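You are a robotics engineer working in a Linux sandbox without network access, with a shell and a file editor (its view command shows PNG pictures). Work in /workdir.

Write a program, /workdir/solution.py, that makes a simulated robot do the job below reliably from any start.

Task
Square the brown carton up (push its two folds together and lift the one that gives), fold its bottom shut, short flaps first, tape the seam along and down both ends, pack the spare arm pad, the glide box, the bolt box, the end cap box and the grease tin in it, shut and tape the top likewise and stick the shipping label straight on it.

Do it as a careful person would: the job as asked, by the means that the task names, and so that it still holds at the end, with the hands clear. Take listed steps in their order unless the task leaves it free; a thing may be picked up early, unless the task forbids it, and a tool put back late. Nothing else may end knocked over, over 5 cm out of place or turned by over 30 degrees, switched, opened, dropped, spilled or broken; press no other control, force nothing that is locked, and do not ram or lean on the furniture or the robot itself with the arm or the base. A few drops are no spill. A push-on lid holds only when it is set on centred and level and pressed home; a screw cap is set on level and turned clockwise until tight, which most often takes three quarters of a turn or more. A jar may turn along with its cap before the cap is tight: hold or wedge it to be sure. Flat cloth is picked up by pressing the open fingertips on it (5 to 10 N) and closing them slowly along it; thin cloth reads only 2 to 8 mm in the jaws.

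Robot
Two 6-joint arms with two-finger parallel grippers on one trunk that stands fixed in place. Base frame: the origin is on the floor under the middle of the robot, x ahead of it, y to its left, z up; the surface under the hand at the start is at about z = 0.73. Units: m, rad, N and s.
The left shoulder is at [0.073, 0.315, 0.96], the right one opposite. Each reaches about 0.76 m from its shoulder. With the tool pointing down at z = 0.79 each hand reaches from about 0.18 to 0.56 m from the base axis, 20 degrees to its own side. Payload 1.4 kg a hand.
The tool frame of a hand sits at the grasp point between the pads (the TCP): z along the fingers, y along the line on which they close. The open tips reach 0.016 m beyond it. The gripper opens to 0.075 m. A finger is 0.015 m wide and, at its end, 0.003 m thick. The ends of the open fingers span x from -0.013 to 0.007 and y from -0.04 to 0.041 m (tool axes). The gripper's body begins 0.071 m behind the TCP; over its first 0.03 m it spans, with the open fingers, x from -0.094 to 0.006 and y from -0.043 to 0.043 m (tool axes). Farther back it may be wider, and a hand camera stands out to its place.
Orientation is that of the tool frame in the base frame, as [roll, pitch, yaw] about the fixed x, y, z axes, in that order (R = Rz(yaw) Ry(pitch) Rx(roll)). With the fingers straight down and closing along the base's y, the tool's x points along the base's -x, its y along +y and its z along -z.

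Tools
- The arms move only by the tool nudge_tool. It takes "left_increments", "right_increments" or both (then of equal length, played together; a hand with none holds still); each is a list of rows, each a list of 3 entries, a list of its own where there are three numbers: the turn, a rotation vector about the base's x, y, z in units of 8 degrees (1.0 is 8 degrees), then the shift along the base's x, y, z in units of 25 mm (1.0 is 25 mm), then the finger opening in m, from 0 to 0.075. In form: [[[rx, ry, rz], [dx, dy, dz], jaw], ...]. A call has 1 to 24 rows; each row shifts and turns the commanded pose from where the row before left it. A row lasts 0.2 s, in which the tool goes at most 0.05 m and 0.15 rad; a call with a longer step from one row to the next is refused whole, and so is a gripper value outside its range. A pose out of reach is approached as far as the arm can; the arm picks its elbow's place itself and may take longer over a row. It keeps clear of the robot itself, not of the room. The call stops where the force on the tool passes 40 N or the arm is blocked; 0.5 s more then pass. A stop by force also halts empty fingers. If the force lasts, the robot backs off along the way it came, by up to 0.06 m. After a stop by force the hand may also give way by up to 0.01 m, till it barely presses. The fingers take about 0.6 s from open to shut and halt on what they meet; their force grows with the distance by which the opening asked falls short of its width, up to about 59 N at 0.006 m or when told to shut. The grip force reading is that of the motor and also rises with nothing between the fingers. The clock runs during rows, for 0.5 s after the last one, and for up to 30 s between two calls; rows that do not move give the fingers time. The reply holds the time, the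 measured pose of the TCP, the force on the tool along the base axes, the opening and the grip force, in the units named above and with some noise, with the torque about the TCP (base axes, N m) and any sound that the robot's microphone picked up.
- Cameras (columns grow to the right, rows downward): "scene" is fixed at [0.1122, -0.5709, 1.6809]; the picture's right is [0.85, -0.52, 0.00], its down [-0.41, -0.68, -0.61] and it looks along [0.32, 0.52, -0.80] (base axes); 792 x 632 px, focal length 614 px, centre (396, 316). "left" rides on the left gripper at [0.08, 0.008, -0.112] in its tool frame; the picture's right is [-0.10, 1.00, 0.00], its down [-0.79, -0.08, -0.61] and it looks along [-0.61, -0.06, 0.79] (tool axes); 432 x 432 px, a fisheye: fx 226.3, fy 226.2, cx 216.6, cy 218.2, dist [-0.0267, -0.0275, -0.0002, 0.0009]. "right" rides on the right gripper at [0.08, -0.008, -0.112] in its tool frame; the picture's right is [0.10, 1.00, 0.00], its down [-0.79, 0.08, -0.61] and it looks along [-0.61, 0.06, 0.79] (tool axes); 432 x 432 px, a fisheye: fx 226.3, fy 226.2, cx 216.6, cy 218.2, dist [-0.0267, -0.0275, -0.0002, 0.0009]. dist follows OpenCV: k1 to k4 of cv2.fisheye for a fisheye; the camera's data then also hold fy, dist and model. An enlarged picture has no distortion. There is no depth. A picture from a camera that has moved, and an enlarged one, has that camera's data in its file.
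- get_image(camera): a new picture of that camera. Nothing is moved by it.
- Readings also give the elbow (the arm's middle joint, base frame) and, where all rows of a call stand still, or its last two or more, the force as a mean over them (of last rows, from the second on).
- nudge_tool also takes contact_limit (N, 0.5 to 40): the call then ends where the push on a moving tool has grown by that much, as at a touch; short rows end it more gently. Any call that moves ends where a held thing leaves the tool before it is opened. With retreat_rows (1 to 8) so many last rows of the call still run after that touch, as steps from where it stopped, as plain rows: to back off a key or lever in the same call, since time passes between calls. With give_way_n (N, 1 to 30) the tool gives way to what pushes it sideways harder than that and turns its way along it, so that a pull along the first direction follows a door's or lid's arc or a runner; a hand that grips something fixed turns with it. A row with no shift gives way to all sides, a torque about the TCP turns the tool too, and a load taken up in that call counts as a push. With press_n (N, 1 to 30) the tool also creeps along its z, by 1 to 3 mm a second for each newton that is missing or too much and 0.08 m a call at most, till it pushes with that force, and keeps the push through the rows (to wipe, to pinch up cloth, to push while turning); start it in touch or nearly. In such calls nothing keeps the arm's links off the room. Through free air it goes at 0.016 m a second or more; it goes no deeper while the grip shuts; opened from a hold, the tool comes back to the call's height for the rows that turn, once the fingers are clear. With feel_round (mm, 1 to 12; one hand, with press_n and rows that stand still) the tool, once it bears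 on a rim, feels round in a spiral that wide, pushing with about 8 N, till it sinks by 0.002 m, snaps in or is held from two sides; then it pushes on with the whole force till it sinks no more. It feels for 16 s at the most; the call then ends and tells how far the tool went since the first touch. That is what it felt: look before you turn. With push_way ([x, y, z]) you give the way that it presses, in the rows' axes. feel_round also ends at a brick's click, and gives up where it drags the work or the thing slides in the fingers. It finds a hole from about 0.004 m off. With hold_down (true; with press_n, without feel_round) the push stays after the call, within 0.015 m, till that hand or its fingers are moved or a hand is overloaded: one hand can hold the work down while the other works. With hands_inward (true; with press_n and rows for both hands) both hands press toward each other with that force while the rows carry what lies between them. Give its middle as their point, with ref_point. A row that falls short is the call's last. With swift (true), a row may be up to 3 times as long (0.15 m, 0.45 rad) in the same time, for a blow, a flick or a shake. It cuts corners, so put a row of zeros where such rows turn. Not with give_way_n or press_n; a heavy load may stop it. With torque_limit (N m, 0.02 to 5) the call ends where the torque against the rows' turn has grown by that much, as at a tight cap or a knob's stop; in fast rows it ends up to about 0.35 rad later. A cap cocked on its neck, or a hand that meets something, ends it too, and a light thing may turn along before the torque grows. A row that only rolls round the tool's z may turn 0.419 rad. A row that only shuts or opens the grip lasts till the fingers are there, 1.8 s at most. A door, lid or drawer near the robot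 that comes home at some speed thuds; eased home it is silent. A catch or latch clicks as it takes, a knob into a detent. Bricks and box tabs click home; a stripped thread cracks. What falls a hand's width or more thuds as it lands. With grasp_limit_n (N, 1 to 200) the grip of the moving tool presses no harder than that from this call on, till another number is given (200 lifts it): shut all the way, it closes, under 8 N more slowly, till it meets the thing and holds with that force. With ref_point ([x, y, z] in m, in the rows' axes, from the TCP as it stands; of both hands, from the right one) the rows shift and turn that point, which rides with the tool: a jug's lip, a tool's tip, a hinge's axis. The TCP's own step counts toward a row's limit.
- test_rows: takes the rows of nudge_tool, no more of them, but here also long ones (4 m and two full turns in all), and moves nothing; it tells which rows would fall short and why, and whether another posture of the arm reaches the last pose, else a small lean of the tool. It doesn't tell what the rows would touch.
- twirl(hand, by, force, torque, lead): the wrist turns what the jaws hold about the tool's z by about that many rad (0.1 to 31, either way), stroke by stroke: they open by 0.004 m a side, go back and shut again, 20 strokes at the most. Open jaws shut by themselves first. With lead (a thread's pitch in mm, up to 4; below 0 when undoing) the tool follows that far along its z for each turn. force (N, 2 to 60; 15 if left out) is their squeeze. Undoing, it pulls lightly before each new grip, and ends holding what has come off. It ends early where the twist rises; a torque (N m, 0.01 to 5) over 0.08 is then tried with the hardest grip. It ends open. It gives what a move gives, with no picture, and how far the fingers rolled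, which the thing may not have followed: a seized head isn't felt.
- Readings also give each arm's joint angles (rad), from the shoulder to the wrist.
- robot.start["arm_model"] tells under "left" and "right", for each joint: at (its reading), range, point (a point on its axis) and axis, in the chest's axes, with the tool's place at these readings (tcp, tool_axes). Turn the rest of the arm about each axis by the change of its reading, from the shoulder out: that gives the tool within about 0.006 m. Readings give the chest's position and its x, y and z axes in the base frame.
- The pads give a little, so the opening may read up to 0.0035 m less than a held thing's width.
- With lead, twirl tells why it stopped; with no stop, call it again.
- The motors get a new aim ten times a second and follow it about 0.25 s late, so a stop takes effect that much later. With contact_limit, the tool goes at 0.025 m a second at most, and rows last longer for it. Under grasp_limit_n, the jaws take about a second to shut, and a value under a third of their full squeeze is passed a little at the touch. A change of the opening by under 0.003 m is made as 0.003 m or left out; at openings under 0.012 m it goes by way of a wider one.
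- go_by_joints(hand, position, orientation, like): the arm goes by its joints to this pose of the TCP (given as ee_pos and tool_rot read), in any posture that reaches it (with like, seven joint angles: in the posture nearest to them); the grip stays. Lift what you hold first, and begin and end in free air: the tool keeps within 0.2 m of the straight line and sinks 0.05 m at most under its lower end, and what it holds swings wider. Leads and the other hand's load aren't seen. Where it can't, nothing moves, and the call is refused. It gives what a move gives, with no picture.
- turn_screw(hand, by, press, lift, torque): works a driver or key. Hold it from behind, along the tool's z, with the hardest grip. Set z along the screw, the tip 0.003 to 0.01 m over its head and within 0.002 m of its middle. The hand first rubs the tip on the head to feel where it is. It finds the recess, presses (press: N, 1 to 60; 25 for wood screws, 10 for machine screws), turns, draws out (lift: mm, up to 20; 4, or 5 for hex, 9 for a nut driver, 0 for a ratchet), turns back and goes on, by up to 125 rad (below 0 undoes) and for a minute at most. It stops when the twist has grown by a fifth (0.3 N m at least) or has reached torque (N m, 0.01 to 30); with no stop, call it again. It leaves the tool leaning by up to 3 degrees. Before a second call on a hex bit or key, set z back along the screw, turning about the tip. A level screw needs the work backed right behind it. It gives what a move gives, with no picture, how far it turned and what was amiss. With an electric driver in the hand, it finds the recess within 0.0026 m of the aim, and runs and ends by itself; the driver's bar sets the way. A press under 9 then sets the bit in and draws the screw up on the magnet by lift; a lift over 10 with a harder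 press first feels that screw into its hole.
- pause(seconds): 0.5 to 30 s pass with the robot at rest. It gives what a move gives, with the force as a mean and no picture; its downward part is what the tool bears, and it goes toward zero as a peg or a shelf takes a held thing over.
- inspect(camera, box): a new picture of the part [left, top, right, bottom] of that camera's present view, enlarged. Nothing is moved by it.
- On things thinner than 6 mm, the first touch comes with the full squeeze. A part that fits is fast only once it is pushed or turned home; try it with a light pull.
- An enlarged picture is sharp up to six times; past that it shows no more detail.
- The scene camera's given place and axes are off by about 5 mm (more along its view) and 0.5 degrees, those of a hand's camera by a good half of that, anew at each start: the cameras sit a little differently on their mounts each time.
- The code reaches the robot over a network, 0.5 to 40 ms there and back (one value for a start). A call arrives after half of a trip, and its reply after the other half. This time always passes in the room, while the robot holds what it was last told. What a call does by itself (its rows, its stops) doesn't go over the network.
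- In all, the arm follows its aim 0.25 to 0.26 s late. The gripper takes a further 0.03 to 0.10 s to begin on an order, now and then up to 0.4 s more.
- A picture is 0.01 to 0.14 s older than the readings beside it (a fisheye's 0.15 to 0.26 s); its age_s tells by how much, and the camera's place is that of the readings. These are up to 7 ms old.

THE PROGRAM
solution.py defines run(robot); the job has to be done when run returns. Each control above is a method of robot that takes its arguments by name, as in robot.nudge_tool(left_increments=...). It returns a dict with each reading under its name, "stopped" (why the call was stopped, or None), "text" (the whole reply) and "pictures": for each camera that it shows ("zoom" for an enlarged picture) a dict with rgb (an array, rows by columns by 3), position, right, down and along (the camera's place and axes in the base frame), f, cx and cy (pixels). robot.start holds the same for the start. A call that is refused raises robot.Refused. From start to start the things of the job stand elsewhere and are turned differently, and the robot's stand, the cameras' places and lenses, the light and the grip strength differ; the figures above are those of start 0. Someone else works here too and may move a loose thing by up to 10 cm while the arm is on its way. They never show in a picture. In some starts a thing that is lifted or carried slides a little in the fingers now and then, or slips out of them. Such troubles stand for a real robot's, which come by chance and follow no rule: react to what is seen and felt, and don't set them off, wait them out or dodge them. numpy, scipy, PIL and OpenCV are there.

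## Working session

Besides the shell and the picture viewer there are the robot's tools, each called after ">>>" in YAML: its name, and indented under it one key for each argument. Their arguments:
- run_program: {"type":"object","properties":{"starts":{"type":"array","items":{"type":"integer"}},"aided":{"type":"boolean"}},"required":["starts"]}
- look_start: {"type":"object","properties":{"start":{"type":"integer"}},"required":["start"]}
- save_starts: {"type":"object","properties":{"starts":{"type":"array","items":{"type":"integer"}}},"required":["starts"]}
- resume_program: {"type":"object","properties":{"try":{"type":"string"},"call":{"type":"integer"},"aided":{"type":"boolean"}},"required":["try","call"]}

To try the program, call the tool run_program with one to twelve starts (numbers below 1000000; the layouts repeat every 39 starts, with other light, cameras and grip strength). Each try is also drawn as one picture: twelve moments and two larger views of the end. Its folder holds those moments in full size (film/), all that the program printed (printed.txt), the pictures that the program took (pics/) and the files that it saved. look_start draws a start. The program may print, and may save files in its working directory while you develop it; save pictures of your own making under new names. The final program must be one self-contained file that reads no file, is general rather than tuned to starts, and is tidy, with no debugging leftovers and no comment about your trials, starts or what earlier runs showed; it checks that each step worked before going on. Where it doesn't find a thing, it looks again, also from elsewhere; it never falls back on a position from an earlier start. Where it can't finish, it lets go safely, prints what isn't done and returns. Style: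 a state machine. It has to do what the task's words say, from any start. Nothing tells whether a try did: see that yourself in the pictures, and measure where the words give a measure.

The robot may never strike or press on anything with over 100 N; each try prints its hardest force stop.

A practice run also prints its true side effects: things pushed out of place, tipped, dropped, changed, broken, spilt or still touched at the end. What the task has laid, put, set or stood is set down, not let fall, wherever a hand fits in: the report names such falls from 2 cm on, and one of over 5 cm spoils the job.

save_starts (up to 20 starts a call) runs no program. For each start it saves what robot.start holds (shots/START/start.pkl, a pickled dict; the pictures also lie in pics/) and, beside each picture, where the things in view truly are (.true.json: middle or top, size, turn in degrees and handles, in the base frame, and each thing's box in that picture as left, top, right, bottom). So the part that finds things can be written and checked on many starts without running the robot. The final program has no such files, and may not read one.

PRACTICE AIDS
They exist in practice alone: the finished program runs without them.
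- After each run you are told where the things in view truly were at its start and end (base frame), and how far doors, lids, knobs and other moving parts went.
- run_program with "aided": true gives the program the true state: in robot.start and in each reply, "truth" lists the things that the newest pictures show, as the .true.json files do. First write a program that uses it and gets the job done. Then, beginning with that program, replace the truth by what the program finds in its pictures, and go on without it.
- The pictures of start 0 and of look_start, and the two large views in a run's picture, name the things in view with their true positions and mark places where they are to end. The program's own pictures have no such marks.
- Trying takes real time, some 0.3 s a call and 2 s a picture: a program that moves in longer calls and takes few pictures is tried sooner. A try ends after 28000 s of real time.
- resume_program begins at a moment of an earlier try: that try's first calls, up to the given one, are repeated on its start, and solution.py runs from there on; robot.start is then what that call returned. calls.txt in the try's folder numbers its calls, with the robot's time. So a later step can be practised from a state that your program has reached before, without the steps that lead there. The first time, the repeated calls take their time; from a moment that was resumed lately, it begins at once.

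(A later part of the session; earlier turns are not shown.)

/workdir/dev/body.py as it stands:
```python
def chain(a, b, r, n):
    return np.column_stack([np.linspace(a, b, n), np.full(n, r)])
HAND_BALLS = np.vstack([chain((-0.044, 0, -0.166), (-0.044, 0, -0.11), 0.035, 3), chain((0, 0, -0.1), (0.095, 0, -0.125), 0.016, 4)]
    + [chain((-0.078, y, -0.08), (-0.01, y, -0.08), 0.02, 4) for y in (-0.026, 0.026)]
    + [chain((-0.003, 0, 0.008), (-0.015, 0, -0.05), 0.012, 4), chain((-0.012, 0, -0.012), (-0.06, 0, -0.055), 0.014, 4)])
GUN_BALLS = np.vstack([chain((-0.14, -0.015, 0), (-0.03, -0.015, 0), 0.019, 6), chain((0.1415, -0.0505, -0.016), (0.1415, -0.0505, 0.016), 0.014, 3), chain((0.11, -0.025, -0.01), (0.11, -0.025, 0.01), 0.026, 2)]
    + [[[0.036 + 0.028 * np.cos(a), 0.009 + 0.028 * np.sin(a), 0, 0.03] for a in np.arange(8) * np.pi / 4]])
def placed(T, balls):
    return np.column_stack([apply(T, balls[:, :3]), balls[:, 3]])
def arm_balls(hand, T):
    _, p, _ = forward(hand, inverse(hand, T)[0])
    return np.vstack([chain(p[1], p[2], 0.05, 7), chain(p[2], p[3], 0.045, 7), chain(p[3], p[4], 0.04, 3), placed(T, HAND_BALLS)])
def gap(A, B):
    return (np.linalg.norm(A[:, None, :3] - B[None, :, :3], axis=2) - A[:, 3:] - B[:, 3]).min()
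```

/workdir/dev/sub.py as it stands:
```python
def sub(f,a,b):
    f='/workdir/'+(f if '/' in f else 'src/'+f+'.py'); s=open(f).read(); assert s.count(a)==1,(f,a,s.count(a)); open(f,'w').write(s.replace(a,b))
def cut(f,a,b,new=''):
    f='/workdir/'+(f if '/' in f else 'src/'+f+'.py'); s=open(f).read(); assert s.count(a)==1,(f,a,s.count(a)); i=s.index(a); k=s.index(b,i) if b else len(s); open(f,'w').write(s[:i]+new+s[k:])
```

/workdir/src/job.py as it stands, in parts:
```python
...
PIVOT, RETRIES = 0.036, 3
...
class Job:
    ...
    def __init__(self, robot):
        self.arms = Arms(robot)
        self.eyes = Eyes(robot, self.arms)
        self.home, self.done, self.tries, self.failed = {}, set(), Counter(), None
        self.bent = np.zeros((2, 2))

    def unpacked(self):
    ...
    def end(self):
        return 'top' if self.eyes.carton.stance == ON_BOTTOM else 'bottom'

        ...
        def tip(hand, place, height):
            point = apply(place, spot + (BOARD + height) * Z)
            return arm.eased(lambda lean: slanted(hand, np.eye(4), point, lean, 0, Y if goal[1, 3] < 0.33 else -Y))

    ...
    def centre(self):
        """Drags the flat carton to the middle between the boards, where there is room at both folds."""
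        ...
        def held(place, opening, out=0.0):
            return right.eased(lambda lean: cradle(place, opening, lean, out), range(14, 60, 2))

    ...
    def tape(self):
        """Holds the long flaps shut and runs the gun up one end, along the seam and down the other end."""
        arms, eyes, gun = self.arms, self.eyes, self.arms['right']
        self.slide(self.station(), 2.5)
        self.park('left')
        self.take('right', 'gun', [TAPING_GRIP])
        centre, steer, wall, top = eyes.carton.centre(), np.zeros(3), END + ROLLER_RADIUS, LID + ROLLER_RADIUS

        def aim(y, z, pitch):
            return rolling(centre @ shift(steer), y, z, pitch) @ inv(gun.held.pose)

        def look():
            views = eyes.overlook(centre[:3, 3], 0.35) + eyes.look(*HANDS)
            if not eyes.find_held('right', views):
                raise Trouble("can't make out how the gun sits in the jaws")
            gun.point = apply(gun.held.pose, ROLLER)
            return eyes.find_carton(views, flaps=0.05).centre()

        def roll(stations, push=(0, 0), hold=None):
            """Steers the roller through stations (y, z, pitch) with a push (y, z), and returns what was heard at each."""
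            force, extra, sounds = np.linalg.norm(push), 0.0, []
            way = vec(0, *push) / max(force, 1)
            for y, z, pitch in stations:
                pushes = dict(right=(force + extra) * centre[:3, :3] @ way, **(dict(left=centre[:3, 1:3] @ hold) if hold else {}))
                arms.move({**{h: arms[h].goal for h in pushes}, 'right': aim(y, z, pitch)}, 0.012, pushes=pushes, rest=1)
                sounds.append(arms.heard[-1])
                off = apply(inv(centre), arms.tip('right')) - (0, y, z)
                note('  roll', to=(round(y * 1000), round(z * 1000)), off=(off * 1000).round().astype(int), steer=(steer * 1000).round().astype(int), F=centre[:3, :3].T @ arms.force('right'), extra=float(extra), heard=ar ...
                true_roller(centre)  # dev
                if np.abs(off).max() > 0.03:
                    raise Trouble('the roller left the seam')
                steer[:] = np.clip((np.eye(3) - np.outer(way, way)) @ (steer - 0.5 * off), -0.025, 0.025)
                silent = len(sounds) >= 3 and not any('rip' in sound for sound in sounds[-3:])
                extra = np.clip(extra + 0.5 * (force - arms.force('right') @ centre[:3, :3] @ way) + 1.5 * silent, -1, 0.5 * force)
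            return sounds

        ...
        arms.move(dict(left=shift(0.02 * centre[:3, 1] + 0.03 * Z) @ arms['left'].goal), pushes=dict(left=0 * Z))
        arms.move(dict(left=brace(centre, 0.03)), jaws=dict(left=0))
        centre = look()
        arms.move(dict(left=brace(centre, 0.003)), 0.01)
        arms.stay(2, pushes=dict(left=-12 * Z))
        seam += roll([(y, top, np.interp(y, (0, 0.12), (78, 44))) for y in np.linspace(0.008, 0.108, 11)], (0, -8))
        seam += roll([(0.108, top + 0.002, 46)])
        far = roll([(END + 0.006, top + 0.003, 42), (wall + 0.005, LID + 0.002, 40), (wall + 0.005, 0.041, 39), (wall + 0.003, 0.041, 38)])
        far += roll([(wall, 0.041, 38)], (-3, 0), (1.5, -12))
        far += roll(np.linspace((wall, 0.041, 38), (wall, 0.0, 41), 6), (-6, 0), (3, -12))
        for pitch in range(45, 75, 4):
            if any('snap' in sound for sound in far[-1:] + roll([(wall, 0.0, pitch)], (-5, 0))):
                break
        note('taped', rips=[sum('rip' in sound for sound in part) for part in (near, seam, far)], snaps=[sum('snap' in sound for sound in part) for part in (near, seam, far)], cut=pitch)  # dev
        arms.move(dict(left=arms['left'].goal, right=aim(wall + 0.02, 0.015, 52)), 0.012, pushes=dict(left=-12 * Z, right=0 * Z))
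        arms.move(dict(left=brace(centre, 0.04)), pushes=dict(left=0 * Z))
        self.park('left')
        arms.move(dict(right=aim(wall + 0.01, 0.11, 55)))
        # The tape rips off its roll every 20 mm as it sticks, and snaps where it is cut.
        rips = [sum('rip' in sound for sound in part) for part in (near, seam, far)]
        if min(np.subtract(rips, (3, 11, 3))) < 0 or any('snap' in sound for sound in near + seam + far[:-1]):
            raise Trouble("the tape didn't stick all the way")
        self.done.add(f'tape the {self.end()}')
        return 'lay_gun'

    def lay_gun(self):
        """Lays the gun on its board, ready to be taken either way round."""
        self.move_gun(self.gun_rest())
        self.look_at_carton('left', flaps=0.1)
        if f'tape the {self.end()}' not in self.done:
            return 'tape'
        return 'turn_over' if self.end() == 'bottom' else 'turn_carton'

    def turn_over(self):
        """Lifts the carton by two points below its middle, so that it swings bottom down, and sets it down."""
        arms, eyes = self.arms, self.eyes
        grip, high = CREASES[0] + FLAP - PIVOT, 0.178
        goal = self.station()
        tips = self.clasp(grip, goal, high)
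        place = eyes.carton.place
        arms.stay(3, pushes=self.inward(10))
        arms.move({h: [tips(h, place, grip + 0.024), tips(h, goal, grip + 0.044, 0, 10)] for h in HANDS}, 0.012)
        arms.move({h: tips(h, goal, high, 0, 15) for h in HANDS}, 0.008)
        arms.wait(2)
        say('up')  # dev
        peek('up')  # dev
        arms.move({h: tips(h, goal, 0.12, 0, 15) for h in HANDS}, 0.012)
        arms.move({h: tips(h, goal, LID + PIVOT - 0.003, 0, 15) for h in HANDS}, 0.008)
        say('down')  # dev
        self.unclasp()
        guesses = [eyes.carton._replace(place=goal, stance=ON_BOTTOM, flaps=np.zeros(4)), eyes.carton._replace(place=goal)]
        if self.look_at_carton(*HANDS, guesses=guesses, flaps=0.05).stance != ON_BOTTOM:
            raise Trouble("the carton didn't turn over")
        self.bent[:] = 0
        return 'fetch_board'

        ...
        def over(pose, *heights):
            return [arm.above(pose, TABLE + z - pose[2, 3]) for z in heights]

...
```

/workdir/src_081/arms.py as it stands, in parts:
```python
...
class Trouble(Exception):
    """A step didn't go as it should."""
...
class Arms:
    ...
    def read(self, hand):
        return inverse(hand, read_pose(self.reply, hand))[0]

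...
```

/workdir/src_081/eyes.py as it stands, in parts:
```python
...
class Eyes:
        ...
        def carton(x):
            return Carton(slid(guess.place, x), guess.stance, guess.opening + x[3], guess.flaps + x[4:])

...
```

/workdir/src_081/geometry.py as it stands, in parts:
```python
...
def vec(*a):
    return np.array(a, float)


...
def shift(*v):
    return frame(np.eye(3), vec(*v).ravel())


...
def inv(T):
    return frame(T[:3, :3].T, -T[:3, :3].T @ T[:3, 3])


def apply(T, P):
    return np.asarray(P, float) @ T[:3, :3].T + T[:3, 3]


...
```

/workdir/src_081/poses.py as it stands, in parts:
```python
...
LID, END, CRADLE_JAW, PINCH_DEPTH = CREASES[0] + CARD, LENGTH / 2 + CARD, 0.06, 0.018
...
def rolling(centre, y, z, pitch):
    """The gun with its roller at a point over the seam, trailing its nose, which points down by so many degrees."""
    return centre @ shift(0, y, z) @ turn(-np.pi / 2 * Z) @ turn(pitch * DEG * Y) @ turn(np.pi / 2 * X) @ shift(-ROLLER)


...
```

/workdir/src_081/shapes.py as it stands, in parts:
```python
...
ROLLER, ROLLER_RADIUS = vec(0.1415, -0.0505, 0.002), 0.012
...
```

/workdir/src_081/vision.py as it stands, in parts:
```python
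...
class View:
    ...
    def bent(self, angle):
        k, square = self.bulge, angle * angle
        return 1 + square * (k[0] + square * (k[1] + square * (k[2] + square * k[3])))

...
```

```bash
cd /workdir && for s in 1 2 18; do echo "--- $s"; dev/r 082_start$s | sed -E 's/ st \[.*\] x / /' | awk 'NR%3==1 || /held|carton|\[13[69] /' | cut -c1-120; done
```

```text
--- 1
246 held met [0.53] moved [ 2.7 -0.6 -2. ] turned [ 0.1 -4.6 -0.4] gun at 0.614 -0.126 1.017 37 err 1.5 0
246 carton met [0.66] at 0.430 -0.015 56 open 88 flaps 54/89/53/89 err [-0.5 1.1 0.8] -0.3 tilt 0 open 88
253 held met [0.47] moved [0.1 0.3 0.6] turned [ 0. 1.3 -0. ] gun at 0.614 -0.127 1.019 25 err 0.6 -0.2 1
253 carton met [0.60] at 0.429 -0.015 56 open 88 flaps 92/90/89/90 err [-2.2 1.2 0.8] -0.4 tilt 0 open 88
261 [-136 12] [-3 7 -6] 0.17  | [-1 -138 5] g [3 -11 -2] s [-2 -2 0] c [0 -3 -1] 0.5
267 [-136 37] [-1 7 -1] 0.30 rip | [1 -138 36] g [3 -12 -1] s [-2 -2 0] c [0 -3 -1] 0.5
273 [-138 67] [7 -2 4] 0.00  | [12 -139 71] g [5 -1 0] s [0 -3 1] c [0 -3 -1] 0.5
279 [-112 67] [-4 -1 -3] 0.00 rip | [-1 -111 64] g [3 -2 -1] s [0 -2 1] c [-1 -3 -1] 0.3
285 [-92 67] [-4 -3 -4] -0.73 rip | [1 -93 65] g [5 -1 1] s [0 -2 1] c [-1 -3 -1] 0.3
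291 [-62 67] [0 0 -4] -0.96  | [4 -61 64] g [4 -2 0] s [-1 -2 1] c [-1 -3 -1] 0.3
297 [-32 67] [-1 -1 -3] -0.79 rip | [3 -33 64] g [3 -2 -1] s [-1 -2 1] c [-1 -3 -1] 0.3
303 [-2 67] [0 1 -3] -0.80  | [6 0 64] g [4 -2 -1] s [-1 -2 1] c [-1 -3 -1] 0.3
309 held met [0.41 0.42 0.42 0.13 0.06] moved [ 0.5 -0.2 2.1] turned [ 0. 0.3 -0.3] gun at 0.457 -0.027 1
309 carton met [0.70] at 0.428 -0.015 56 open 88 flaps 93/90/90/90 err [-0.8 1.5 0.7] -0.3 tilt 0 open 88
312 [8 67] [-1 10 -4] 0.00 rip | [4 18 64] g [4 -1 1] s [-1 -2 1] c [-1 -1 -1] 0.3
318 [38 67] [0 1 -3] -0.62  | [5 40 64] g [4 0 -1] s [0 -2 1] c [-1 -1 -1] 0.3
324 [68 67] [3 -6 -5] 0.38  | [6 59 64] g [2 -4 2] s [-1 -2 1] c [-1 -1 -1] 0.3
330 [98 67] [1 -1 -5] 0.78  | [5 95 64] g [2 -3 1] s [-1 -1 2] c [-1 -2 -1] 0.2
336 [130 70] [1 3 -4] 0.00  | [9 133 65] g [6 -1 -1] s [-1 -2 2] c [-1 -2 -1] 0.2
342 [139 41] [1 1 1] 0.00  | [7 139 43] g [4 -2 0] s [-1 -1 2] c [-1 -2 -1] 0.2
344 [136 41] [-2 -6 5] 0.00  | [6 134 45] g [7 2 -2] s [-1 -2 3] c [-1 -2 -1] 0.3
346 [136 41] [-2 -8 1] 0.00 rip | [6 134 41] g [7 5 -2] s [0 -2 3] c [-1 -2 -1] 0.3
348 [136 33] [-1 -9 4] 0.46  | [7 134 35] g [6 6 -3] s [0 -2 3] c [-1 -2 -1] 0.3
350 [136 25] [-1 -9 2] 0.55 rip | [7 133 26] g [7 4 -2] s [0 -2 3] c [0 -2 -1] 0.3
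352 [136 16] [0 -9 1] 0.29  | [8 136 15] g [7 7 -3] s [0 -2 3] c [-1 -2 -1] 0.3
354 [136 8] [1 -9 0] 0.18 rip | [8 133 7] g [6 4 -2] s [0 -2 3] c [-1 -2 -1] 0.3
356 [136 0] [1 -9 0] 0.24  | [8 134 -2] g [6 5 -3] s [0 -2 3] c [-1 -2 -1] 0.3
358 [136 0] [3 -9 4] 0.00  | [11 135 1] g [6 6 -4] s [0 -2 3] c [-1 -2 -1] 0.3
360 [136 0] [2 -9 3] 0.00 snap | [9 135 0] g [5 6 -4] s [0 -2 2] c [-1 -2 -1] 0.3
--- 2
230 held met [0.53] moved [-0.1 -1.1 -0.4] turned [ 0.3 -2.4 -0.3] gun at 0.602 -0.168 1.033 18 err 3.8 0
230 carton met [0.56] at 0.424 -0.046 54 open 88 flaps 53/90/51/89 err [1.1 1.3 0.8] -0.0 tilt 0 open 87.
237 held met [0.51] moved [ 0.5 -0.2 -3.4] turned [-0.2 -1.1 0.1] gun at 0.602 -0.170 1.034 25 err 2.1 -2
237 carton met [0.64] at 0.424 -0.044 53 open 88 flaps 91/90/90/90 err [-0. 2.9 0.8] -0.7 tilt 0 open 87.
245 [-136 12] [-1 5 -1] 0.10  | [-6 -138 11] g [-6 -8 0] s [-2 2 0] c [-3 -2 -1] 0.7
251 [-136 37] [-1 6 -2] 0.23 rip | [-5 -137 36] g [-6 -8 0] s [-2 1 0] c [-3 -2 -1] 0.7
257 [-138 67] [5 -3 -1] 0.00  | [2 -140 66] g [-5 -1 -2] s [-1 1 0] c [-4 -2 -1] 0.7
263 [-112 67] [-4 1 -3] 0.00 rip | [-5 -111 64] g [-4 -2 -1] s [-1 1 0] c [-4 -2 -1] 0.7
269 [-92 67] [0 -4 -4] -1.00 rip | [0 -97 64] g [-2 -3 0] s [-1 1 0] c [-4 -2 -1] 0.8
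275 [-62 67] [1 -1 -5] -0.60  | [0 -62 65] g [-4 -1 2] s [-1 1 0] c [-4 -2 -1] 0.8
281 [-32 67] [-1 0 -4] -0.90 rip | [1 -32 65] g [-2 -3 1] s [-1 1 0] c [-4 -2 -1] 0.8
287 [-2 67] [0 -1 -4] -0.85  | [2 -4 65] g [-2 -2 1] s [-1 1 0] c [-5 -2 -1] 0.7
293 held met [0.44 0.41 0.44 0.14 0.06] moved [ 0.1 -0.1 2.6] turned [ 0.2 1.3 -0.3] gun at 0.450 -0.059 
293 carton met [0.46] at 0.425 -0.044 54 open 88 flaps 91/90/89/90 err [2.3 4. 0.7] 0.1 tilt 0 open 87.8 
296 [8 67] [-3 3 -5] 0.00 rip | [2 11 64] g [0 0 1] s [-1 0 0] c [-5 0 -1] -0.1
302 [38 67] [-1 3 -6] 1.18  | [1 39 65] g [-2 -2 3] s [-1 0 0] c [-5 0 -1] -0.2
308 [68 67] [3 -4 -8] 2.92 rip | [8 61 65] g [1 -4 4] s [-2 0 0] c [-5 0 -1] -0.2
314 [98 67] [-1 -2 -7] 3.38  | [2 92 65] g [-2 -4 5] s [-2 0 0] c [-5 0 -1] -0.2
320 [130 70] [4 11 -3] 0.00  | [9 142 67] g [1 1 -1] s [-1 0 0] c [-5 0 -1] -0.2
326 [139 41] [1 1 1] 0.00  | [7 142 42] g [2 1 -1] s [-1 0 0] c [-5 0 -1] -0.2
328 [136 41] [-3 -7 7] 0.00  | [3 135 48] g [3 5 -1] s [-1 0 1] c [-4 -1 -1] -0.2
330 [136 41] [-4 -10 5] 0.00 rip | [3 134 44] g [3 7 -3] s [0 0 1] c [-4 -1 -1] -0.2
332 [136 33] [1 -10 -3] -0.28 rip | [8 136 29] g [3 8 -2] s [0 0 1] c [-4 -1 -1] -0.2
334 [136 25] [1 -10 -1] 0.02  | [8 134 24] g [3 7 -1] s [0 0 1] c [-4 -1 -1] -0.2
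336 [136 16] [0 -10 0] 0.27  | [8 135 17] g [4 7 -1] s [0 -1 1] c [-4 -1 -1] -0.2
338 [136 8] [0 -10 1] 0.34 rip | [8 134 9] g [5 7 -1] s [0 -1 1] c [-4 -1 -1] -0.2
340 [136 0] [0 -10 1] 0.24  | [8 135 0] g [3 8 -1] s [0 0 1] c [-4 -1 -1] -0.2
342 [136 0] [-13 -28 5] 0.00  | [-2 137 4] g [3 6 -2] s [0 0 1] c [27 -19 -1] 14.9
344 [136 0] [-8 -28 2] 0.00 snap | [2 139 0] g [2 7 -3] s [0 0 1] c [29 -20 -1] 15.6
--- 18
234 held met [0.56] moved [-0.4 -0.6 2.1] turned [ 0.4 -0.1 -0.6] gun at 0.600 -0.164 1.025 -40 err 0.6 1
234 carton met [0.63] at 0.422 -0.042 53 open 87 flaps 54/91/52/91 err [-0.7 1.4 0.8] 0.2 tilt 0 open 87.
240 held met [0.66] moved [ 1. 0.2 -0.8] turned [ 0. 0.5 -0. ] gun at 0.599 -0.165 1.027 -45 err -0.1 0.8
240 carton met [0.59] at 0.421 -0.041 53 open 87 flaps 92/90/90/90 err [-2.9 2. 0.9] -0.3 tilt 0 open 87.
248 [-136 12] [-2 5 -4] 0.13  | [-3 -137 7] g [-1 -9 -2] s [-1 -1 0] c [0 -3 -1] 0.2
254 [-136 37] [0 5 3] 0.23 rip | [0 -139 39] g [0 -12 -1] s [-2 -1 0] c [-1 -3 -1] 0.2
260 [-138 67] [5 -2 2] 0.00  | [6 -140 67] g [1 -4 -3] s [-1 -1 0] c [-1 -3 -1] 0.1
266 [-112 67] [-2 2 -4] 0.00 rip | [0 -107 64] g [2 0 0] s [0 -1 0] c [-1 -3 -1] 0.2
272 [-92 67] [-3 -5 -5] 0.82 rip | [1 -97 63] g [4 -3 1] s [-1 -1 0] c [-1 -3 -1] 0.2
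278 [-62 67] [0 -1 -5] 0.27  | [2 -64 64] g [1 -4 1] s [-1 0 0] c [-1 -3 -1] 0.2
284 [-32 67] [0 1 -5] -0.25 rip | [4 -31 64] g [3 -3 1] s [-1 -1 0] c [-1 -3 -1] 0.2
290 [-2 67] [0 1 -4] -0.33  | [4 -1 64] g [3 -3 1] s [-1 -1 0] c [-1 -4 -1] 0.3
296 held met [0.59] moved [-0.6 -0.3 0.6] turned [ 0.4 -1.2 -0.2] gun at 0.449 -0.054 1.078 -38 err -0.5 
296 carton met [0.59] at 0.421 -0.042 53 open 87 flaps 92/90/91/89 err [-0.9 2.4 0.8] 0.2 tilt 0 open 87.
299 [8 67] [0 7 -4] 0.00 rip | [2 16 64] g [0 -1 1] s [0 0 0] c [-1 -2 -1] -0.1
305 [38 67] [0 0 -3] -0.99  | [0 38 65] g [-1 -3 0] s [-1 0 0] c [-2 -2 -1] -0.1
311 [68 67] [3 -1 -5] -0.56 rip | [4 67 65] g [0 -3 2] s [-1 0 0] c [-2 -2 -1] -0.1
317 [98 67] [0 -3 -5] 0.50  | [0 94 65] g [-1 -4 2] s [-1 0 0] c [-2 -2 -1] -0.1
323 [130 70] [3 4 -2] 0.00  | [4 134 67] g [0 -2 -2] s [-1 0 0] c [-2 -2 -1] -0.1
329 [139 41] [2 0 2] 0.00  | [4 140 42] g [1 -2 -1] s [0 0 0] c [-2 -2 -1] -0.1
331 [136 41] [-2 -6 4] 0.00 rip | [1 134 44] g [2 2 -2] s [0 0 0] c [-1 -3 -1] 0.0
333 [136 41] [-4 -8 3] 0.00  | [0 135 43] g [3 5 -2] s [0 0 0] c [-1 -3 -1] 0.0
335 [136 33] [-4 -9 2] 0.43 rip | [2 135 33] g [4 5 -2] s [0 0 1] c [-1 -3 -1] 0.1
337 [136 25] [-1 -9 3] 0.21  | [4 134 26] g [4 5 -2] s [0 0 1] c [-1 -3 -1] 0.1
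339 [136 16] [0 -9 2] 0.05  | [6 135 16] g [4 5 -3] s [1 0 1] c [-1 -3 -1] 0.1
341 [136 8] [-1 -9 0] -0.02 rip | [3 133 8] g [3 3 -1] s [0 0 1] c [-1 -3 -1] 0.1
343 [136 0] [0 -9 1] -0.38  | [4 134 0] g [2 5 -2] s [0 0 0] c [-1 -3 -1] 0.1
345 [136 0] [3 -9 1] 0.00  | [7 136 -2] g [3 6 -4] s [1 0 1] c [-1 -3 -1] 0.1
347 [136 0] [2 -9 0] 0.00 snap | [4 134 -2] g [1 5 -3] s [0 0 0] c [-1 -3 -1] 0.1
```

```bash
cd /workdir && sed -n 1,222p src/eyes.py
```

```text
# ---------------------------------------------------------------- knowing where things are

ITEMS = ('spare arm pad', 'glide box', 'bolt box', 'end cap box', 'grease tin')
CAMERAS = ('scene',) + HANDS
STRAY_SIGMA = vec(0.007, 0.005, 0.004, 0.05, 0.02, 0.04, 0.003, 0.004, 0.002)
SCENE_SIGMA, MOUNT_SIGMA = vec(0.005, 0.005, 0.008, 0.009, 0.009, 0.009), vec(0.002, 0.002, 0.004, 0.005, 0.005, 0.005)
WRIST_LEVER = 0.21
FLAT = 2 * DEG
SPREADS, NEAR_SPREADS = (12, 9, 6, 4, 3, 2, 1.5, 1.3), (12, 9, 6, 4, 3, 3)
WELL_MET, BARELY_MET, HARDLY_MET = 0.45, 0.25, 0.18

Held = namedtuple('Held', 'name pose balls weight')


class Eyes:
    """Keeps the places of the carton and the other things, and brings them up to date from pictures."""

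    def __init__(self, robot, arms):
        self.robot, self.arms = robot, arms
        self.mount = {camera: np.zeros(6) for camera in CAMERAS}
        self.likely = {camera: (np.zeros(6), MOUNT_SIGMA if camera in HANDS else SCENE_SIGMA) for camera in CAMERAS}
        self.fitting = {hand: inv(read_pose(robot.start, hand)) @ View(robot.start['pictures'][hand]).pose for hand in HANDS}
        self.scene = View(robot.start['pictures']['scene'])
        self.grey, self.things, self.load, self.missing = {}, {}, {}, set()
        self.carton, self.leaflet = None, []

    def camera_pose(self, view, stray, mount):
        if view.camera == 'scene':
            return nudged(view.pose_told, mount)
        return nudged(self.arms[view.camera].true_pose(view.angles, stray) @ self.fitting[view.camera], mount)

    def look(self, *cameras):
        return [self.view_of(camera, self.robot.get_image(camera=camera)['pictures'][camera]) for camera in cameras]

    def overlook(self, point, radius):
        """The fixed camera's enlarged picture of what lies round a point."""
        size = vec(*self.scene.free.shape[::-1])
        half = np.minimum(radius * self.scene.focal / np.linalg.norm(point - self.scene.pose[:3, 3]), size / 2 - 1)
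        middle = np.clip(self.scene.project(point)[0], half, size - half)
        corners = np.r_[middle - half, middle + half].astype(int).tolist()
        return [self.view_of('scene', self.robot.inspect(camera='scene', box=corners)['pictures']['zoom'])]

    def view_of(self, camera, picture):
        """A picture with its camera's true pose, its colours balanced and the arms masked."""
        view = View(picture)
        view.camera, view.pose_told, stray = camera, view.pose, None
        if camera in HANDS:
            view.angles, stray = inverse(camera, view.pose @ inv(self.fitting[camera]))[0], self.arms[camera].stray
        view.pose = self.camera_pose(view, stray, self.mount[camera])
        view.trust = min(1.0, (700 / view.focal[0]) ** 1.5)
        for hand in HANDS:
            angles, jaw = self.arms.read(hand), self.arms.opening(hand)
            balls = self.arms[hand].balls(angles, jaw, False)
            view.hide_balls(balls[:WRIST_BALLS] if hand == camera else balls, 0.008)
            for hull in hand_hulls(jaw, 0.0025) if hand == camera else ():
                view.hide(apply(self.arms.pose(hand), hull))
        if camera not in self.grey:
            self.grey[camera] = view.table_grey()
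        view.tints -= self.grey[camera]
        return view

    def parts(self, *but):
        """All that is known to be there, the held things too, but for those named."""
        poses = dict(self.things)
        poses.update({name: self.carton.place @ pose for name, pose in self.load.items() if 'carton' not in but})
        poses.update({arm.held.name: self.arms.pose(arm.hand) @ arm.held.pose for arm in self.arms.arm.values() if arm.held})
        parts = [part for name, pose in poses.items() if name not in but for part in placed(pose, SHAPES[name])]
        return parts + (self.carton.parts() if self.carton and 'carton' not in but else [])

    @staticmethod
    def hunt(shape, guess, views, reach, swing):
        """The pose near a guess at which a shape lies best over its colours, and its score."""
        sectors, found = int(np.ceil(swing / 0.4)) or 1, []
        for yaw in np.linspace(-swing, swing, 2 * sectors + 1)[1::2]:
            pose = slid(guess, (0, 0, yaw))
            move, score = search(placed(pose, shape), pose[:3, 3], views, reach, swing / sectors)
            found.append((slid(pose, move), score))
        return max(found, key=lambda pair: pair[1])

    def first_look(self, views):
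        """Finds the carton and the boards roughly, each in the picture that shows it best."""
        flat = Carton(np.eye(4), LYING, FLAT, np.zeros(4))
        wanted = {'carton': (flat.parts(), level(0.45, 0.08, 0), 0.22, 0.8),
                  'order board': (SHAPES['order board'], level(0.52, 0.36, 0), 0.22, 0.6),
                  'packing board': (SHAPES['packing board'], level(0.52, -0.38, 0), 0.22, 0.6)}
        for name, (shape, guess, reach, swing) in wanted.items():
            found = [(self.hunt(shape, guess, [view], reach, swing), view.camera) for view in views]
            (pose, score), _ = max(found, key=lambda one: one[0][1] * (1.5 if one[1] == 'scene' else 1))
            if score < 0.15:
                raise Trouble(f"can't see the {name}")
            self.things[name] = pose
        self.carton = flat._replace(place=self.things.pop('carton'))

    def find_small_things(self, views):
        """Finds what lies on the two boards."""
        order, packing = (raised(self.things[name], BOARD) for name in ('order board', 'packing board'))
        wanted = {name: (SHAPES[name], order, 0 if SHAPES[name][0].disc else np.pi / 2) for name in ITEMS}
        wanted['gun'] = (SHAPES['gun'], raised(packing, GUN_HEIGHT), 0.8)
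        wanted['feeder'] = (SHAPES['feeder'] + placed(LABEL_ON_FEEDER, SHAPES['label']), packing, 0.8)
        for name, (shape, guess, swing) in wanted.items():
            self.things[name], score = self.hunt(shape, guess, views, 0.18, swing)
            if score < 0.05:
                raise Trouble(f"can't see the {name}")
        self.things['label'] = self.things['feeder'] @ LABEL_ON_FEEDER

    def find_leaflet(self, clearest, views):
        """Finds the leaflet that stands behind the carton, if there is one."""
        guess, _ = self.hunt(DRAWINGS, level(0.73, 0, 0), clearest, 0.22, 0.4)
        pose, met = self.adjust(LEAFLET, guess, (0.015, 0.015, 0, 0, 0, 0.12), views)
        note('leaflet', met=met, at=list(pose[:2, 3]), turn=heading(pose) / DEG)  # dev
        self.leaflet = placed(pose, LEAFLET) if met > BARELY_MET else []

    def sight_fingertips(self, hand, views):
        """Learns where a hand's camera sits from where the open fingertips show: they stay dark in all its pictures."""
        views, seen = [view for view in views if view.camera == hand], []
        light = np.max([np.exp(view.tints[..., 2]) for view in views], 0)
        for u, v in views[0].project(OPEN_TIPS, self.fitting[hand]).astype(int) - 20:
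            patch = cv2.resize(light[v:v + 40, u:u + 40], None, fx=4, fy=4, interpolation=cv2.INTER_CUBIC)
            blobs = cv2.connectedComponents((patch < np.percentile(patch, (3, 60)).mean()).astype(np.uint8))[1]
            rows, columns = np.nonzero(blobs == np.bincount(blobs[-1], blobs[-1] > 0).argmax())
            seen.append((u + (columns[rows < rows.min() + 8].mean() - 1.5) / 4, v + rows.min() / 4 - 0.5))

        def misfit(x):
            return np.r_[(views[0].project(OPEN_TIPS, nudged(self.fitting[hand], x * MOUNT_SIGMA)) - seen).ravel() / 0.3, x]

        best = least_squares(misfit, np.zeros(6))
        if best.cost < 25:
            self.likely[hand] = (best.x * MOUNT_SIGMA, MOUNT_SIGMA * (0.1, 0.1, 0.1, 1, 1, 1))

    def calibrate(self, views, spreads):
        """Fits the strays of the arms, the mounts of the cameras and the places of all things to the pictures."""
        names, carton = list(self.things), self.carton.parts()

        def unpack(x):
            strays = dict(zip(HANDS, x[:18].reshape(2, 9) + np.outer(x[[3, 12]], WRIST_LEVER * np.eye(9)[6])))
            return strays, dict(zip(CAMERAS, x[18:36].reshape(3, 6))), x[36:].reshape(-1, 3)

        def build(x):
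            strays, mounts, moves = unpack(x)
            parts = placed(slid(self.carton.place, moves[0]) @ inv(self.carton.place), carton)
            for name, move in zip(names, moves[1:]):
                parts += placed(slid(self.things[name], move), SHAPES[name])
            return parts, [self.camera_pose(view, strays.get(view.camera), mounts[view.camera]) for view in views]

        strays = [self.arms[hand].stray - self.arms[hand].stray[3] * WRIST_LEVER * np.eye(9)[6] for hand in HANDS]
        x = np.concatenate(strays + [self.mount[camera] for camera in CAMERAS] + [np.zeros(3 + 3 * len(names))])
        likely, sigma = np.hstack([(0 * STRAY_SIGMA, STRAY_SIGMA)] * 2 + [self.likely[camera] for camera in CAMERAS]
                                  + [((0, 0, 0), (0.03, 0.03, 0.1))] * (1 + len(names)))
        x, met = fit(build, x, sigma, views, spreads=spreads, spacing=0.015, likely=likely)
        strays, self.mount, moves = unpack(x)
        self.carton = self.carton._replace(place=slid(self.carton.place, moves[0]))
        self.things = {name: slid(self.things[name], move) for name, move in zip(names, moves[1:])}
        for hand in HANDS:
            self.arms[hand].set_stray(strays[hand])
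        for view in views:
            view.pose = self.camera_pose(view, strays.get(view.camera), self.mount[view.camera])
        return met

    def fit_carton(self, guess, views, opening, flaps):
        """The carton near a guess that agrees best with the pictures; opening and flaps tell how unsure those are."""
        def carton(x):
            return Carton(slid(guess.place, x), guess.stance, guess.opening + x[3], guess.flaps + x[4:])

        sigma = np.r_[0.02, 0.02, 0.1, opening, np.ones(4) * flaps] + 1e-5
        x, met = fit(lambda x: (carton(x).parts(), [view.pose for view in views]), np.zeros(8), sigma, views,
                     self.parts('carton'), SPREADS)
        return carton(x), met

    def find_carton(self, views, guesses=None, opening=0.0, flaps=0.02):
        """Brings the carton up to date, looking farther round if it isn't where it was thought to be."""
        guesses = guesses or [self.carton]
        found = [self.fit_carton(guess, views, opening, flaps) for guess in guesses]
        if max(met for _, met in found) < WELL_MET:
            for guess in guesses:
                place, _ = self.hunt(placed(inv(guess.place), guess.parts()), guess.place, views, 0.13, 0.8)
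                found.append(self.fit_carton(guess._replace(place=place), views, opening, flaps))
        carton, met = max(found, key=lambda pair: pair[1])
        note('carton', met=[m for _, m in found], carton=carton, views=views)  # dev
        if met < BARELY_MET:
            raise Trouble("can't make out the carton")
        self.carton = carton
        return carton

    def adjust(self, shape, pose, sigma, views, but=None, spreads=SPREADS):
        """The pose near a guess at which a shape agrees best with the pictures; sigma goes by the guess's own axes."""
        cameras = [view.pose for view in views]
        x, met = fit(lambda x: (placed(nudged(pose, x), shape), cameras), np.zeros(6), np.add(sigma, 1e-5), views,
                     self.parts(but), spreads, 0.006)
        return nudged(pose, x), met

    def find(self, name, views, sure=True, reach=0.13):
        """Brings a thing's place up to date, looking farther round if it isn't where it was thought to be."""
        shape, guess, sigma = SHAPES[name], self.things[name], (0.015, 0.015, 0.002, 0, 0, 0.12)
        found = [self.adjust(shape, guess, sigma, views, name)]
        if found[0][1] < WELL_MET or not sure:
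            guess, _ = self.hunt(shape, guess, views, reach, {'grease tin': 0, 'gun': np.pi}.get(name, np.pi / 2))
            found.append(self.adjust(shape, guess, np.add(sigma, [0, 0, 0.006, 0, 0, 0]), views, name))
        pose, met = max(found, key=lambda pair: pair[1])
        note('find', met=[m for _, m in found], thing=(name, pose), views=views)  # dev
        if met < BARELY_MET:
            self.missing.add(name)
            raise Trouble(f"can't make out the {name}")
        self.missing.discard(name)
        self.things[name] = pose
        return pose

    def find_held(self, hand, views):
        """Brings up to date how a thing sits in the jaws: it may have slid or swivelled between them."""
        arm, tool_pose = self.arms[hand], self.arms.pose(hand)
        held, found = arm.held, []
        for swivel in (0, -0.18, 0.18, -0.4, 0.4):
            found.append(self.adjust(placed(held.pose, SHAPES[held.name]), tool_pose @ turn(swivel * Y),
                                     (0.008, 0.002, 0.008, 0.02, 0.1, 0.02), views, held.name, NEAR_SPREADS))
            if found[0][1] >= WELL_MET:
                break
        moved_tool, met = max(found, key=lambda pair: pair[1])
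        note('held', met=[m for _, m in found], thing=(held.name, moved_tool @ held.pose), views=views, moved=(inv(tool_pose) @ moved_tool)[:3, 3] * 1000, turned=rotvec((inv(tool_pose) @ moved_tool)[:3, :3]) / DEG)  # dev
        if met >= HARDLY_MET:
            arm.held = held._replace(pose=inv(tool_pose) @ moved_tool @ held.pose)
        return met >= HARDLY_MET
```

```bash
cd /workdir && cat src/body.py; ls runs/081_start7/film; sed -n '190,198p' runs/081_start7/calls.txt | cut -c1-200; grep -n "meet the robot" runs/*/log.txt | awk -F: '{print $1}' | uniq -c; cat dev/t14.py | head -30
```

```text
# ---------------------------------------------------------------- the robot's own shape

# Cuts through a finger: height along the tool's z, its far edge along x, its thickness.
FINGER = np.array([[0.016, -0.008, 0.003], [0.0, -0.014, 0.008], [-0.02, -0.034, 0.014], [-0.04, -0.056, 0.022],
                   [-0.055, -0.09, 0.028], [-0.07, -0.094, 0.028]])
FINGER_EDGE, OPEN_TIPS = 0.006, np.array([[0.005, -0.0403, TIP], [0.005, 0.0403, TIP]])
UPPER_BALLS, WRIST_BALLS, ARM_BALLS = 6, 13, 18


def chain(a, b, radius, count):
    """Balls (x, y, z, radius) in a row."""
    return np.column_stack([np.linspace(a, b, count), np.full(count, radius)])


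def cover(part):
    """Balls that cover a longish part."""
    reach = (part.half[0] - 0.6 * part.half[1]) * X
    return moved(part.pose, chain(-reach, reach, 1.1 * part.half[1], 2 + int(part.half[0] / part.half[1])))


def moved(pose, balls):
    return np.column_stack([apply(pose, balls[:, :3]), balls[:, 3]])


PALM = np.vstack([chain((-0.044, 0, -0.166), (-0.044, 0, -0.11), 0.035, 3),
                  chain((0, 0, -0.1), (0.07, 0, -0.118), 0.012, 4), [[0.092, 0, -0.124, 0.022]]]
                 + [chain((-0.078, y, -0.08), (-0.01, y, -0.08), 0.02, 4) for y in (-0.026, 0.026)])
FINGER_BALLS = np.vstack([chain((-0.002, 0, 0.008), (-0.01, 0, -0.05), 0.01, 5),
                          chain((-0.014, 0, -0.014), (-0.06, 0, -0.055), 0.012, 4)])


def ball_gap(some, others):
    return (np.linalg.norm(some[:, None, :3] - others[:, :3], axis=2) - some[:, 3:] - others[:, 3]).min()


def arm_balls(hand, q, jaw):
    """Balls that cover an arm from its shoulder to its fingertips."""
    T, p, axes = forward(hand, q)
    fingers = [FINGER_BALLS + [0, side * (jaw / 2 + 0.002), 0, 0] for side in (-1, 1)]
    return np.vstack([chain(p[1], p[2], 0.05, 6), chain(p[2], p[3], 0.045, 7), chain(p[3], p[4], 0.04, 3),
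                      chain(p[4] + 0.04 * axes[4], p[4] + 0.068 * axes[4], 0.033, 2), moved(T, np.vstack([PALM] + fingers))])


def hand_hulls(jaw, margin):
    """Convex pieces of a hand in the tool's frame, grown by a margin."""
    def cut(z, xs, ys):
        return [(x, y, z) for x in xs for y in ys]

    hulls = [cut(-0.056, (-0.09, 0.008), (-0.052, 0, 0.052)) + cut(-0.1, (-0.09, 0.008), (-0.052, 0, 0.052)),
             cut(-0.09, (-0.07, -0.015), (-0.033, 0.033)) + cut(-0.17, (-0.07, -0.015), (-0.033, 0.033))]
    for side in (-1, 1):
        cuts = [cut(z + margin, (far - margin, FINGER_EDGE + margin),
                    side * (jaw / 2 + vec(-margin, thick + margin))) for z, far, thick in FINGER]
        hulls += [a + b for a, b in zip(cuts, cuts[1:])]
    return [np.array(hull) for hull in hulls]
00_0s.png
01_20s.png
02_55s.png
03_67s.png
04_85s.png
05_101s.png
06_121s.png
07_146s.png
08_173s.png
09_192s.png
10_231s.png
11_260s.png
190 231.5 s nudge_tool
191 233.8 s nudge_tool
192 233.8 s inspect
193 234.8 s nudge_tool
194 236.3 s pause
195 238.4 s nudge_tool
196 239.2 s nudge_tool
197 239.2 s inspect
198 240.1 s nudge_tool
      1 runs/011_start1/log.txt
      5 runs/016_start5/log.txt
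      4 runs/031_start5/log.txt
      3 runs/032_start5/log.txt
      9 runs/063_start5/log.txt
      6 runs/064_start6/log.txt
      2 runs/066_start2/log.txt
      3 runs/080_start7/log.txt
      6 runs/081_start7/log.txt
exec(open('/workdir/dev/lab.py').read())
def note(tag,met=None,**k): METS.append(np.round(met,2))
def state_at(f):
  R=os.path.dirname(f)+'/'; n=int(R.split('start')[1][:-1]); d=pickle.load(open(f,'rb')); st=d['state']
  j=Job(Fake(n%39 if n%39<20 else 0)); E=j.eyes; E.__dict__.update(st['eyes']); E.carton=Carton(*st['carton'])
  for h in HANDS: j.arms[h].__dict__.update(st['arms'][h]); j.arms[h].held=st['held'][h] and Held(*st['held'][h])
  js=[(g,json.load(open(g))) for g in sorted(glob.glob(R+'pics/*.json')) if 'true' not in g]; V=[]
  for cam,call,meta,reply in d['views']:
    g=min(js,key=lambda g:np.abs(np.subtract(g[1]['position'],meta['position'])).sum()+abs(g[1]['f']-meta['f'])+abs(g[1]['cx']-meta['cx'])+abs(g[1]['age_s']-meta['age_s']))[0]
    rgb=cv2.imread(g[:-5]+'.png')[:,:,::-1]; j.arms.reply=dict(reply); V.append(E.view_of(cam,dict(meta,rgb=rgb))); V[-1].rgb=rgb
  return j,V,st
if __name__=='__main__':
 for f in sorted(glob.glob('/workdir/runs/0[67][1689]*/n*_carton.pkl'))[int(sys.argv[1])::2]:
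  st=pickle.load(open(f,'rb'))['state']; c=Carton(*st['carton'])
  if c.stance!=ON_FLAPS or c.flaps[1]<1 or len(pickle.load(open(f,'rb'))['views'])<3 or st['held']['right']: continue
  j,V,st=state_at(f); METS=[]; t=time.time(); long=c.flaps[0]>0.15 or c.flaps[2]>0.15
  if long: j.eyes.carton=c._replace(flaps=vec(50,90,50,90)*DEG)
  a=j.eyes.find_flaps(V,[0,2] if long else [1,3],(10,30,50) if long else (10,50,90))
  print(f[14:-11],'LS'[1-long],(j.eyes.carton.flaps/DEG).round(),'true',[round(st['box'][2].get((w,-1),-99)) for w in WALLS],*METS,'%.1fs'%(time.time()-t),flush=True)
```

```bash
cd /workdir && python3 - <<'E'
exec(open('/workdir/dev/sub.py').read())
sub('job','''            return rolling(centre @ shift(steer), y, z, pitch) @ inv(gun.held.pose)
''','''            return rolling(centre @ shift(steer + (aside - 0.025 * y) * X), y, z, pitch) @ inv(gun.held.pose)
''')
sub('job','''        centre, steer, wall, top = eyes.carton.centre(), np.zeros(3), END + ROLLER_RADIUS, LID + ROLLER_RADIUS
''','''        centre, steer, wall, top = eyes.carton.centre(), np.zeros(3), END + ROLLER_RADIUS, LID + ROLLER_RADIUS
        # The play of the wrist lets the roller stray sideways as the gun swings over. A further pass runs a little aside.
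        aside = (-0.0035, -0.0075, 0.0005)[self.tries['tape'] % 3]
''')
sub('job','''                off = apply(inv(centre), arms.tip('right')) - (0, y, z)
''','''                off = apply(inv(centre), arms.tip('right')) - (aside - 0.025 * y, y, z)
''')
sub('job','''                if np.abs(off).max() > 0.03:
                    raise Trouble('the roller left the seam')
                steer[:] = np.clip((np.eye(3) - np.outer(way, way)) @ (steer - 0.5 * off), -0.025, 0.025)
''','''                if np.abs(along @ off).max() > 0.025:
                    raise Trouble('the roller left the seam')
                steer[:] = np.clip(along @ (steer - 0.5 * off), -0.025, 0.025)
''')
sub('job','''            way = vec(0, *push) / max(force, 1)
''','''            way = vec(0, *push) / max(force, 1)
            along = np.eye(3) - np.outer(way, way)
''')
sub('job',"(-3, 0), (1.5, -12))","(-3, 0), (1.5, -15))")
sub('job',"(-6, 0), (3, -12))","(-6, 0), (3, -17))")
cut('job','''        # The tape rips off its roll every 20 mm''','''    def lay_gun(self):''','''        # The tape rips off its roll every 20 mm as it sticks, and snaps where it is cut.
        for part, sounds, rips in (('near end', near, 3), ('seam', seam, 11), ('far end', far[:-1], 3)):
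            if sum('rip' in sound for sound in sounds) >= rips and not any('snap' in sound for sound in sounds):
                self.stuck.add(part)
        if len(self.stuck) == 3:
            self.done.add(f'tape the {self.end()}')
        elif self.tries['tape'] < RETRIES:
            raise Trouble("the tape didn't stick all the way")
        return 'lay_gun'

''')
sub('job',"('far end', far[:-1], 3)","('far end', far, 3)")
sub('job'," and not any('snap' in sound for sound in sounds):"," and not any('snap' in sound for sound in sounds[:-1]):")
sub('job','''        if f'tape the {self.end()}' not in self.done:
            return 'tape'
''','''        if self.tries['tape']:
            return 'tape'
''')
sub('job',"        self.bent = np.zeros((2, 2))\n","        self.bent, self.stuck = np.zeros((2, 2)), set()\n")
sub('job',"        self.bent[:] = 0\n","        self.bent, self.stuck = np.zeros((2, 2)), set()\n")
E
for r in 063_start5 064_start6 066_start2 080_start7; do grep -m2 -B1 "meet the robot" runs/$r/log.txt | cut -c1-220; done; cat dev/lab.py; cat dev/dd; wc -l dev/dry*.py
```

```text
1 0.46 -0.04 49 25 right hand would fall short: row 8, 9, 10, 11, 12, 13 (row 8: the arm would meet the robot's body; short by 0.005 m and 0.0 rad; no clear posture reaches the last pose from here)
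1    model [266, 50, 40, 31, 23, 15, 7, 0, -7, -14, -20, -28, -38]
1 0.46 -0.04 49 32 right hand would fall short: row 11, 12, 13 (row 11: the arm would meet the robot's body; short by 0.004 m and 0.0 rad; no clear posture reaches the last pose from here; it does with the tool turned by
158 == stand_up t=211
160    ! nudge_tool {'left hand out of reach, approached as far as the arm can': "row 7 (row 7: the arm would meet the robot's body; short by 0.017 m and 0.105 rad)"}
161    ! nudge_tool {'right hand out of reach, approached as far as the arm can': "row 14 (row 14: the arm would meet the robot's body; short by 0.021 m and 0.052 rad)"}
266   roll at [ -2. 130. 68.] steer 1 F [-0. 0. 0.5] heard 
267    ! nudge_tool {'right hand out of reach, approached as far as the arm can': "row 1 (row 1: the arm would meet the robot's body; short by 0.019 m and 0.035 rad)"}
268    TROUBLE tape a hand fell short of its place T[0.394 -0.047 0.866] a[-0.00 0.00 -1.00] b49 tilt 0 open 87.9 bot 90/90/90/91 top 1/0/0/-0 F [ -1 0 -12] [ 0 -1 -3]
271    ! nudge_tool {'right hand out of reach, approached as far as the arm can': "row 1 (row 1: the arm would meet the robot's body; short by 0.019 m and 0.017 rad)"}
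167 == stand_up t=222
168    ! nudge_tool {'left hand out of reach, approached as far as the arm can': "row 13 (row 13: the arm would meet the robot's body; short by 0.023 m and 0.07 rad)"}
--
182 == stand_up t=242
183    ! nudge_tool {'left hand out of reach, approached as far as the arm can': "row 14 (row 14: the arm would meet the robot's body; short by 0.02 m and 0.052 rad)"}
import sys,os,glob,pickle,json,time
MODULES=('geometry','shapes','body','vision','arms','eyes','poses','job')
for f in MODULES:
    if os.path.exists('/workdir/src/%s.py'%f): exec(compile(open('/workdir/src/%s.py'%f).read(),'/workdir/src/%s.py'%f,'exec'))
exec(open('/workdir/dev/common.py').read())
def load(f):
    d=pickle.load(open(f,'rb')); d['cam']['rgb']=cv2.imread(f[:-4]+'.png')[:,:,::-1]; return d
def sheet(ims,cols,f='/workdir/view/m.png',scale=1):
    h=max(i.shape[0] for i in ims); w=max(i.shape[1] for i in ims); rows=-(-len(ims)//cols); M=np.zeros((rows*h,cols*w,3),np.uint8)
    for n,i in enumerate(ims): M[n//cols*h:n//cols*h+i.shape[0],n%cols*w:n%cols*w+i.shape[1]]=i
    cv2.imwrite(f,cv2.resize(M,None,fx=scale,fy=scale,interpolation=cv2.INTER_AREA))
def which(d):
    if d['cam'].get('model')!='fisheye': return 'scene'
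    return min(HANDS,key=lambda h:np.linalg.norm(vec(*d['cam']['position'])-apply(read_pose(d['last'],h),[0.08,0,-0.112])))
def start_of(n): return pickle.load(open('/workdir/shots/%s/start.pkl'%n,'rb'))
class Fake:
    class Refused(Exception): pass
    def __init__(s,n): s.start=start_of(n)
def note(*a,**k): pass
def peek(*a): return 0
say=note
def draw2(v,rgb,parts,others=()):
    im=cv2.resize(np.ascontiguousarray(rgb[...,::-1]),None,fx=2,fy=2,interpolation=cv2.INTER_CUBIC)
    m=cv2.resize(v.free,None,fx=2,fy=2,interpolation=cv2.INTER_NEAREST)==0; im[m]=(im[m]*0.6+(60,0,0)).astype(np.uint8)
    if parts:
        o=Outline(v.pose[:3,3],v.focal[0],parts,list(others),0.006); px,n=o.lay_on(v,v.pose,parts)
        if len(px):
            off,sure=match(v,px,n,o.sides,1.3)
            for p,a,s in zip(px,off,sure): cv2.circle(im,tuple((2*p+0.5).astype(int).tolist()),2,(0,255,0) if s>.4 and abs(a)<1.5 else (0,0,255),-1)
    return im
#!/bin/bash
export OMP_NUM_THREADS=1 OPENBLAS_NUM_THREADS=1; cd /workdir
echo ${@:-0 1 2 3 4 5 6 7 8 9 10 11 12 13 14 15 16 17 18 19} | tr ' ' '\n' | xargs -P2 -I{} sh -c 'python3 dev/dry.py {} > /tmp/dry_{}.txt 2>&1'
for n in ${@:-0 1 2 3 4 5 6 7 8 9 10 11 12 13 14 15 16 17 18 19}; do grep -v calls /tmp/dry_$n.txt | uniq; done
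69 dev/dry.py
```

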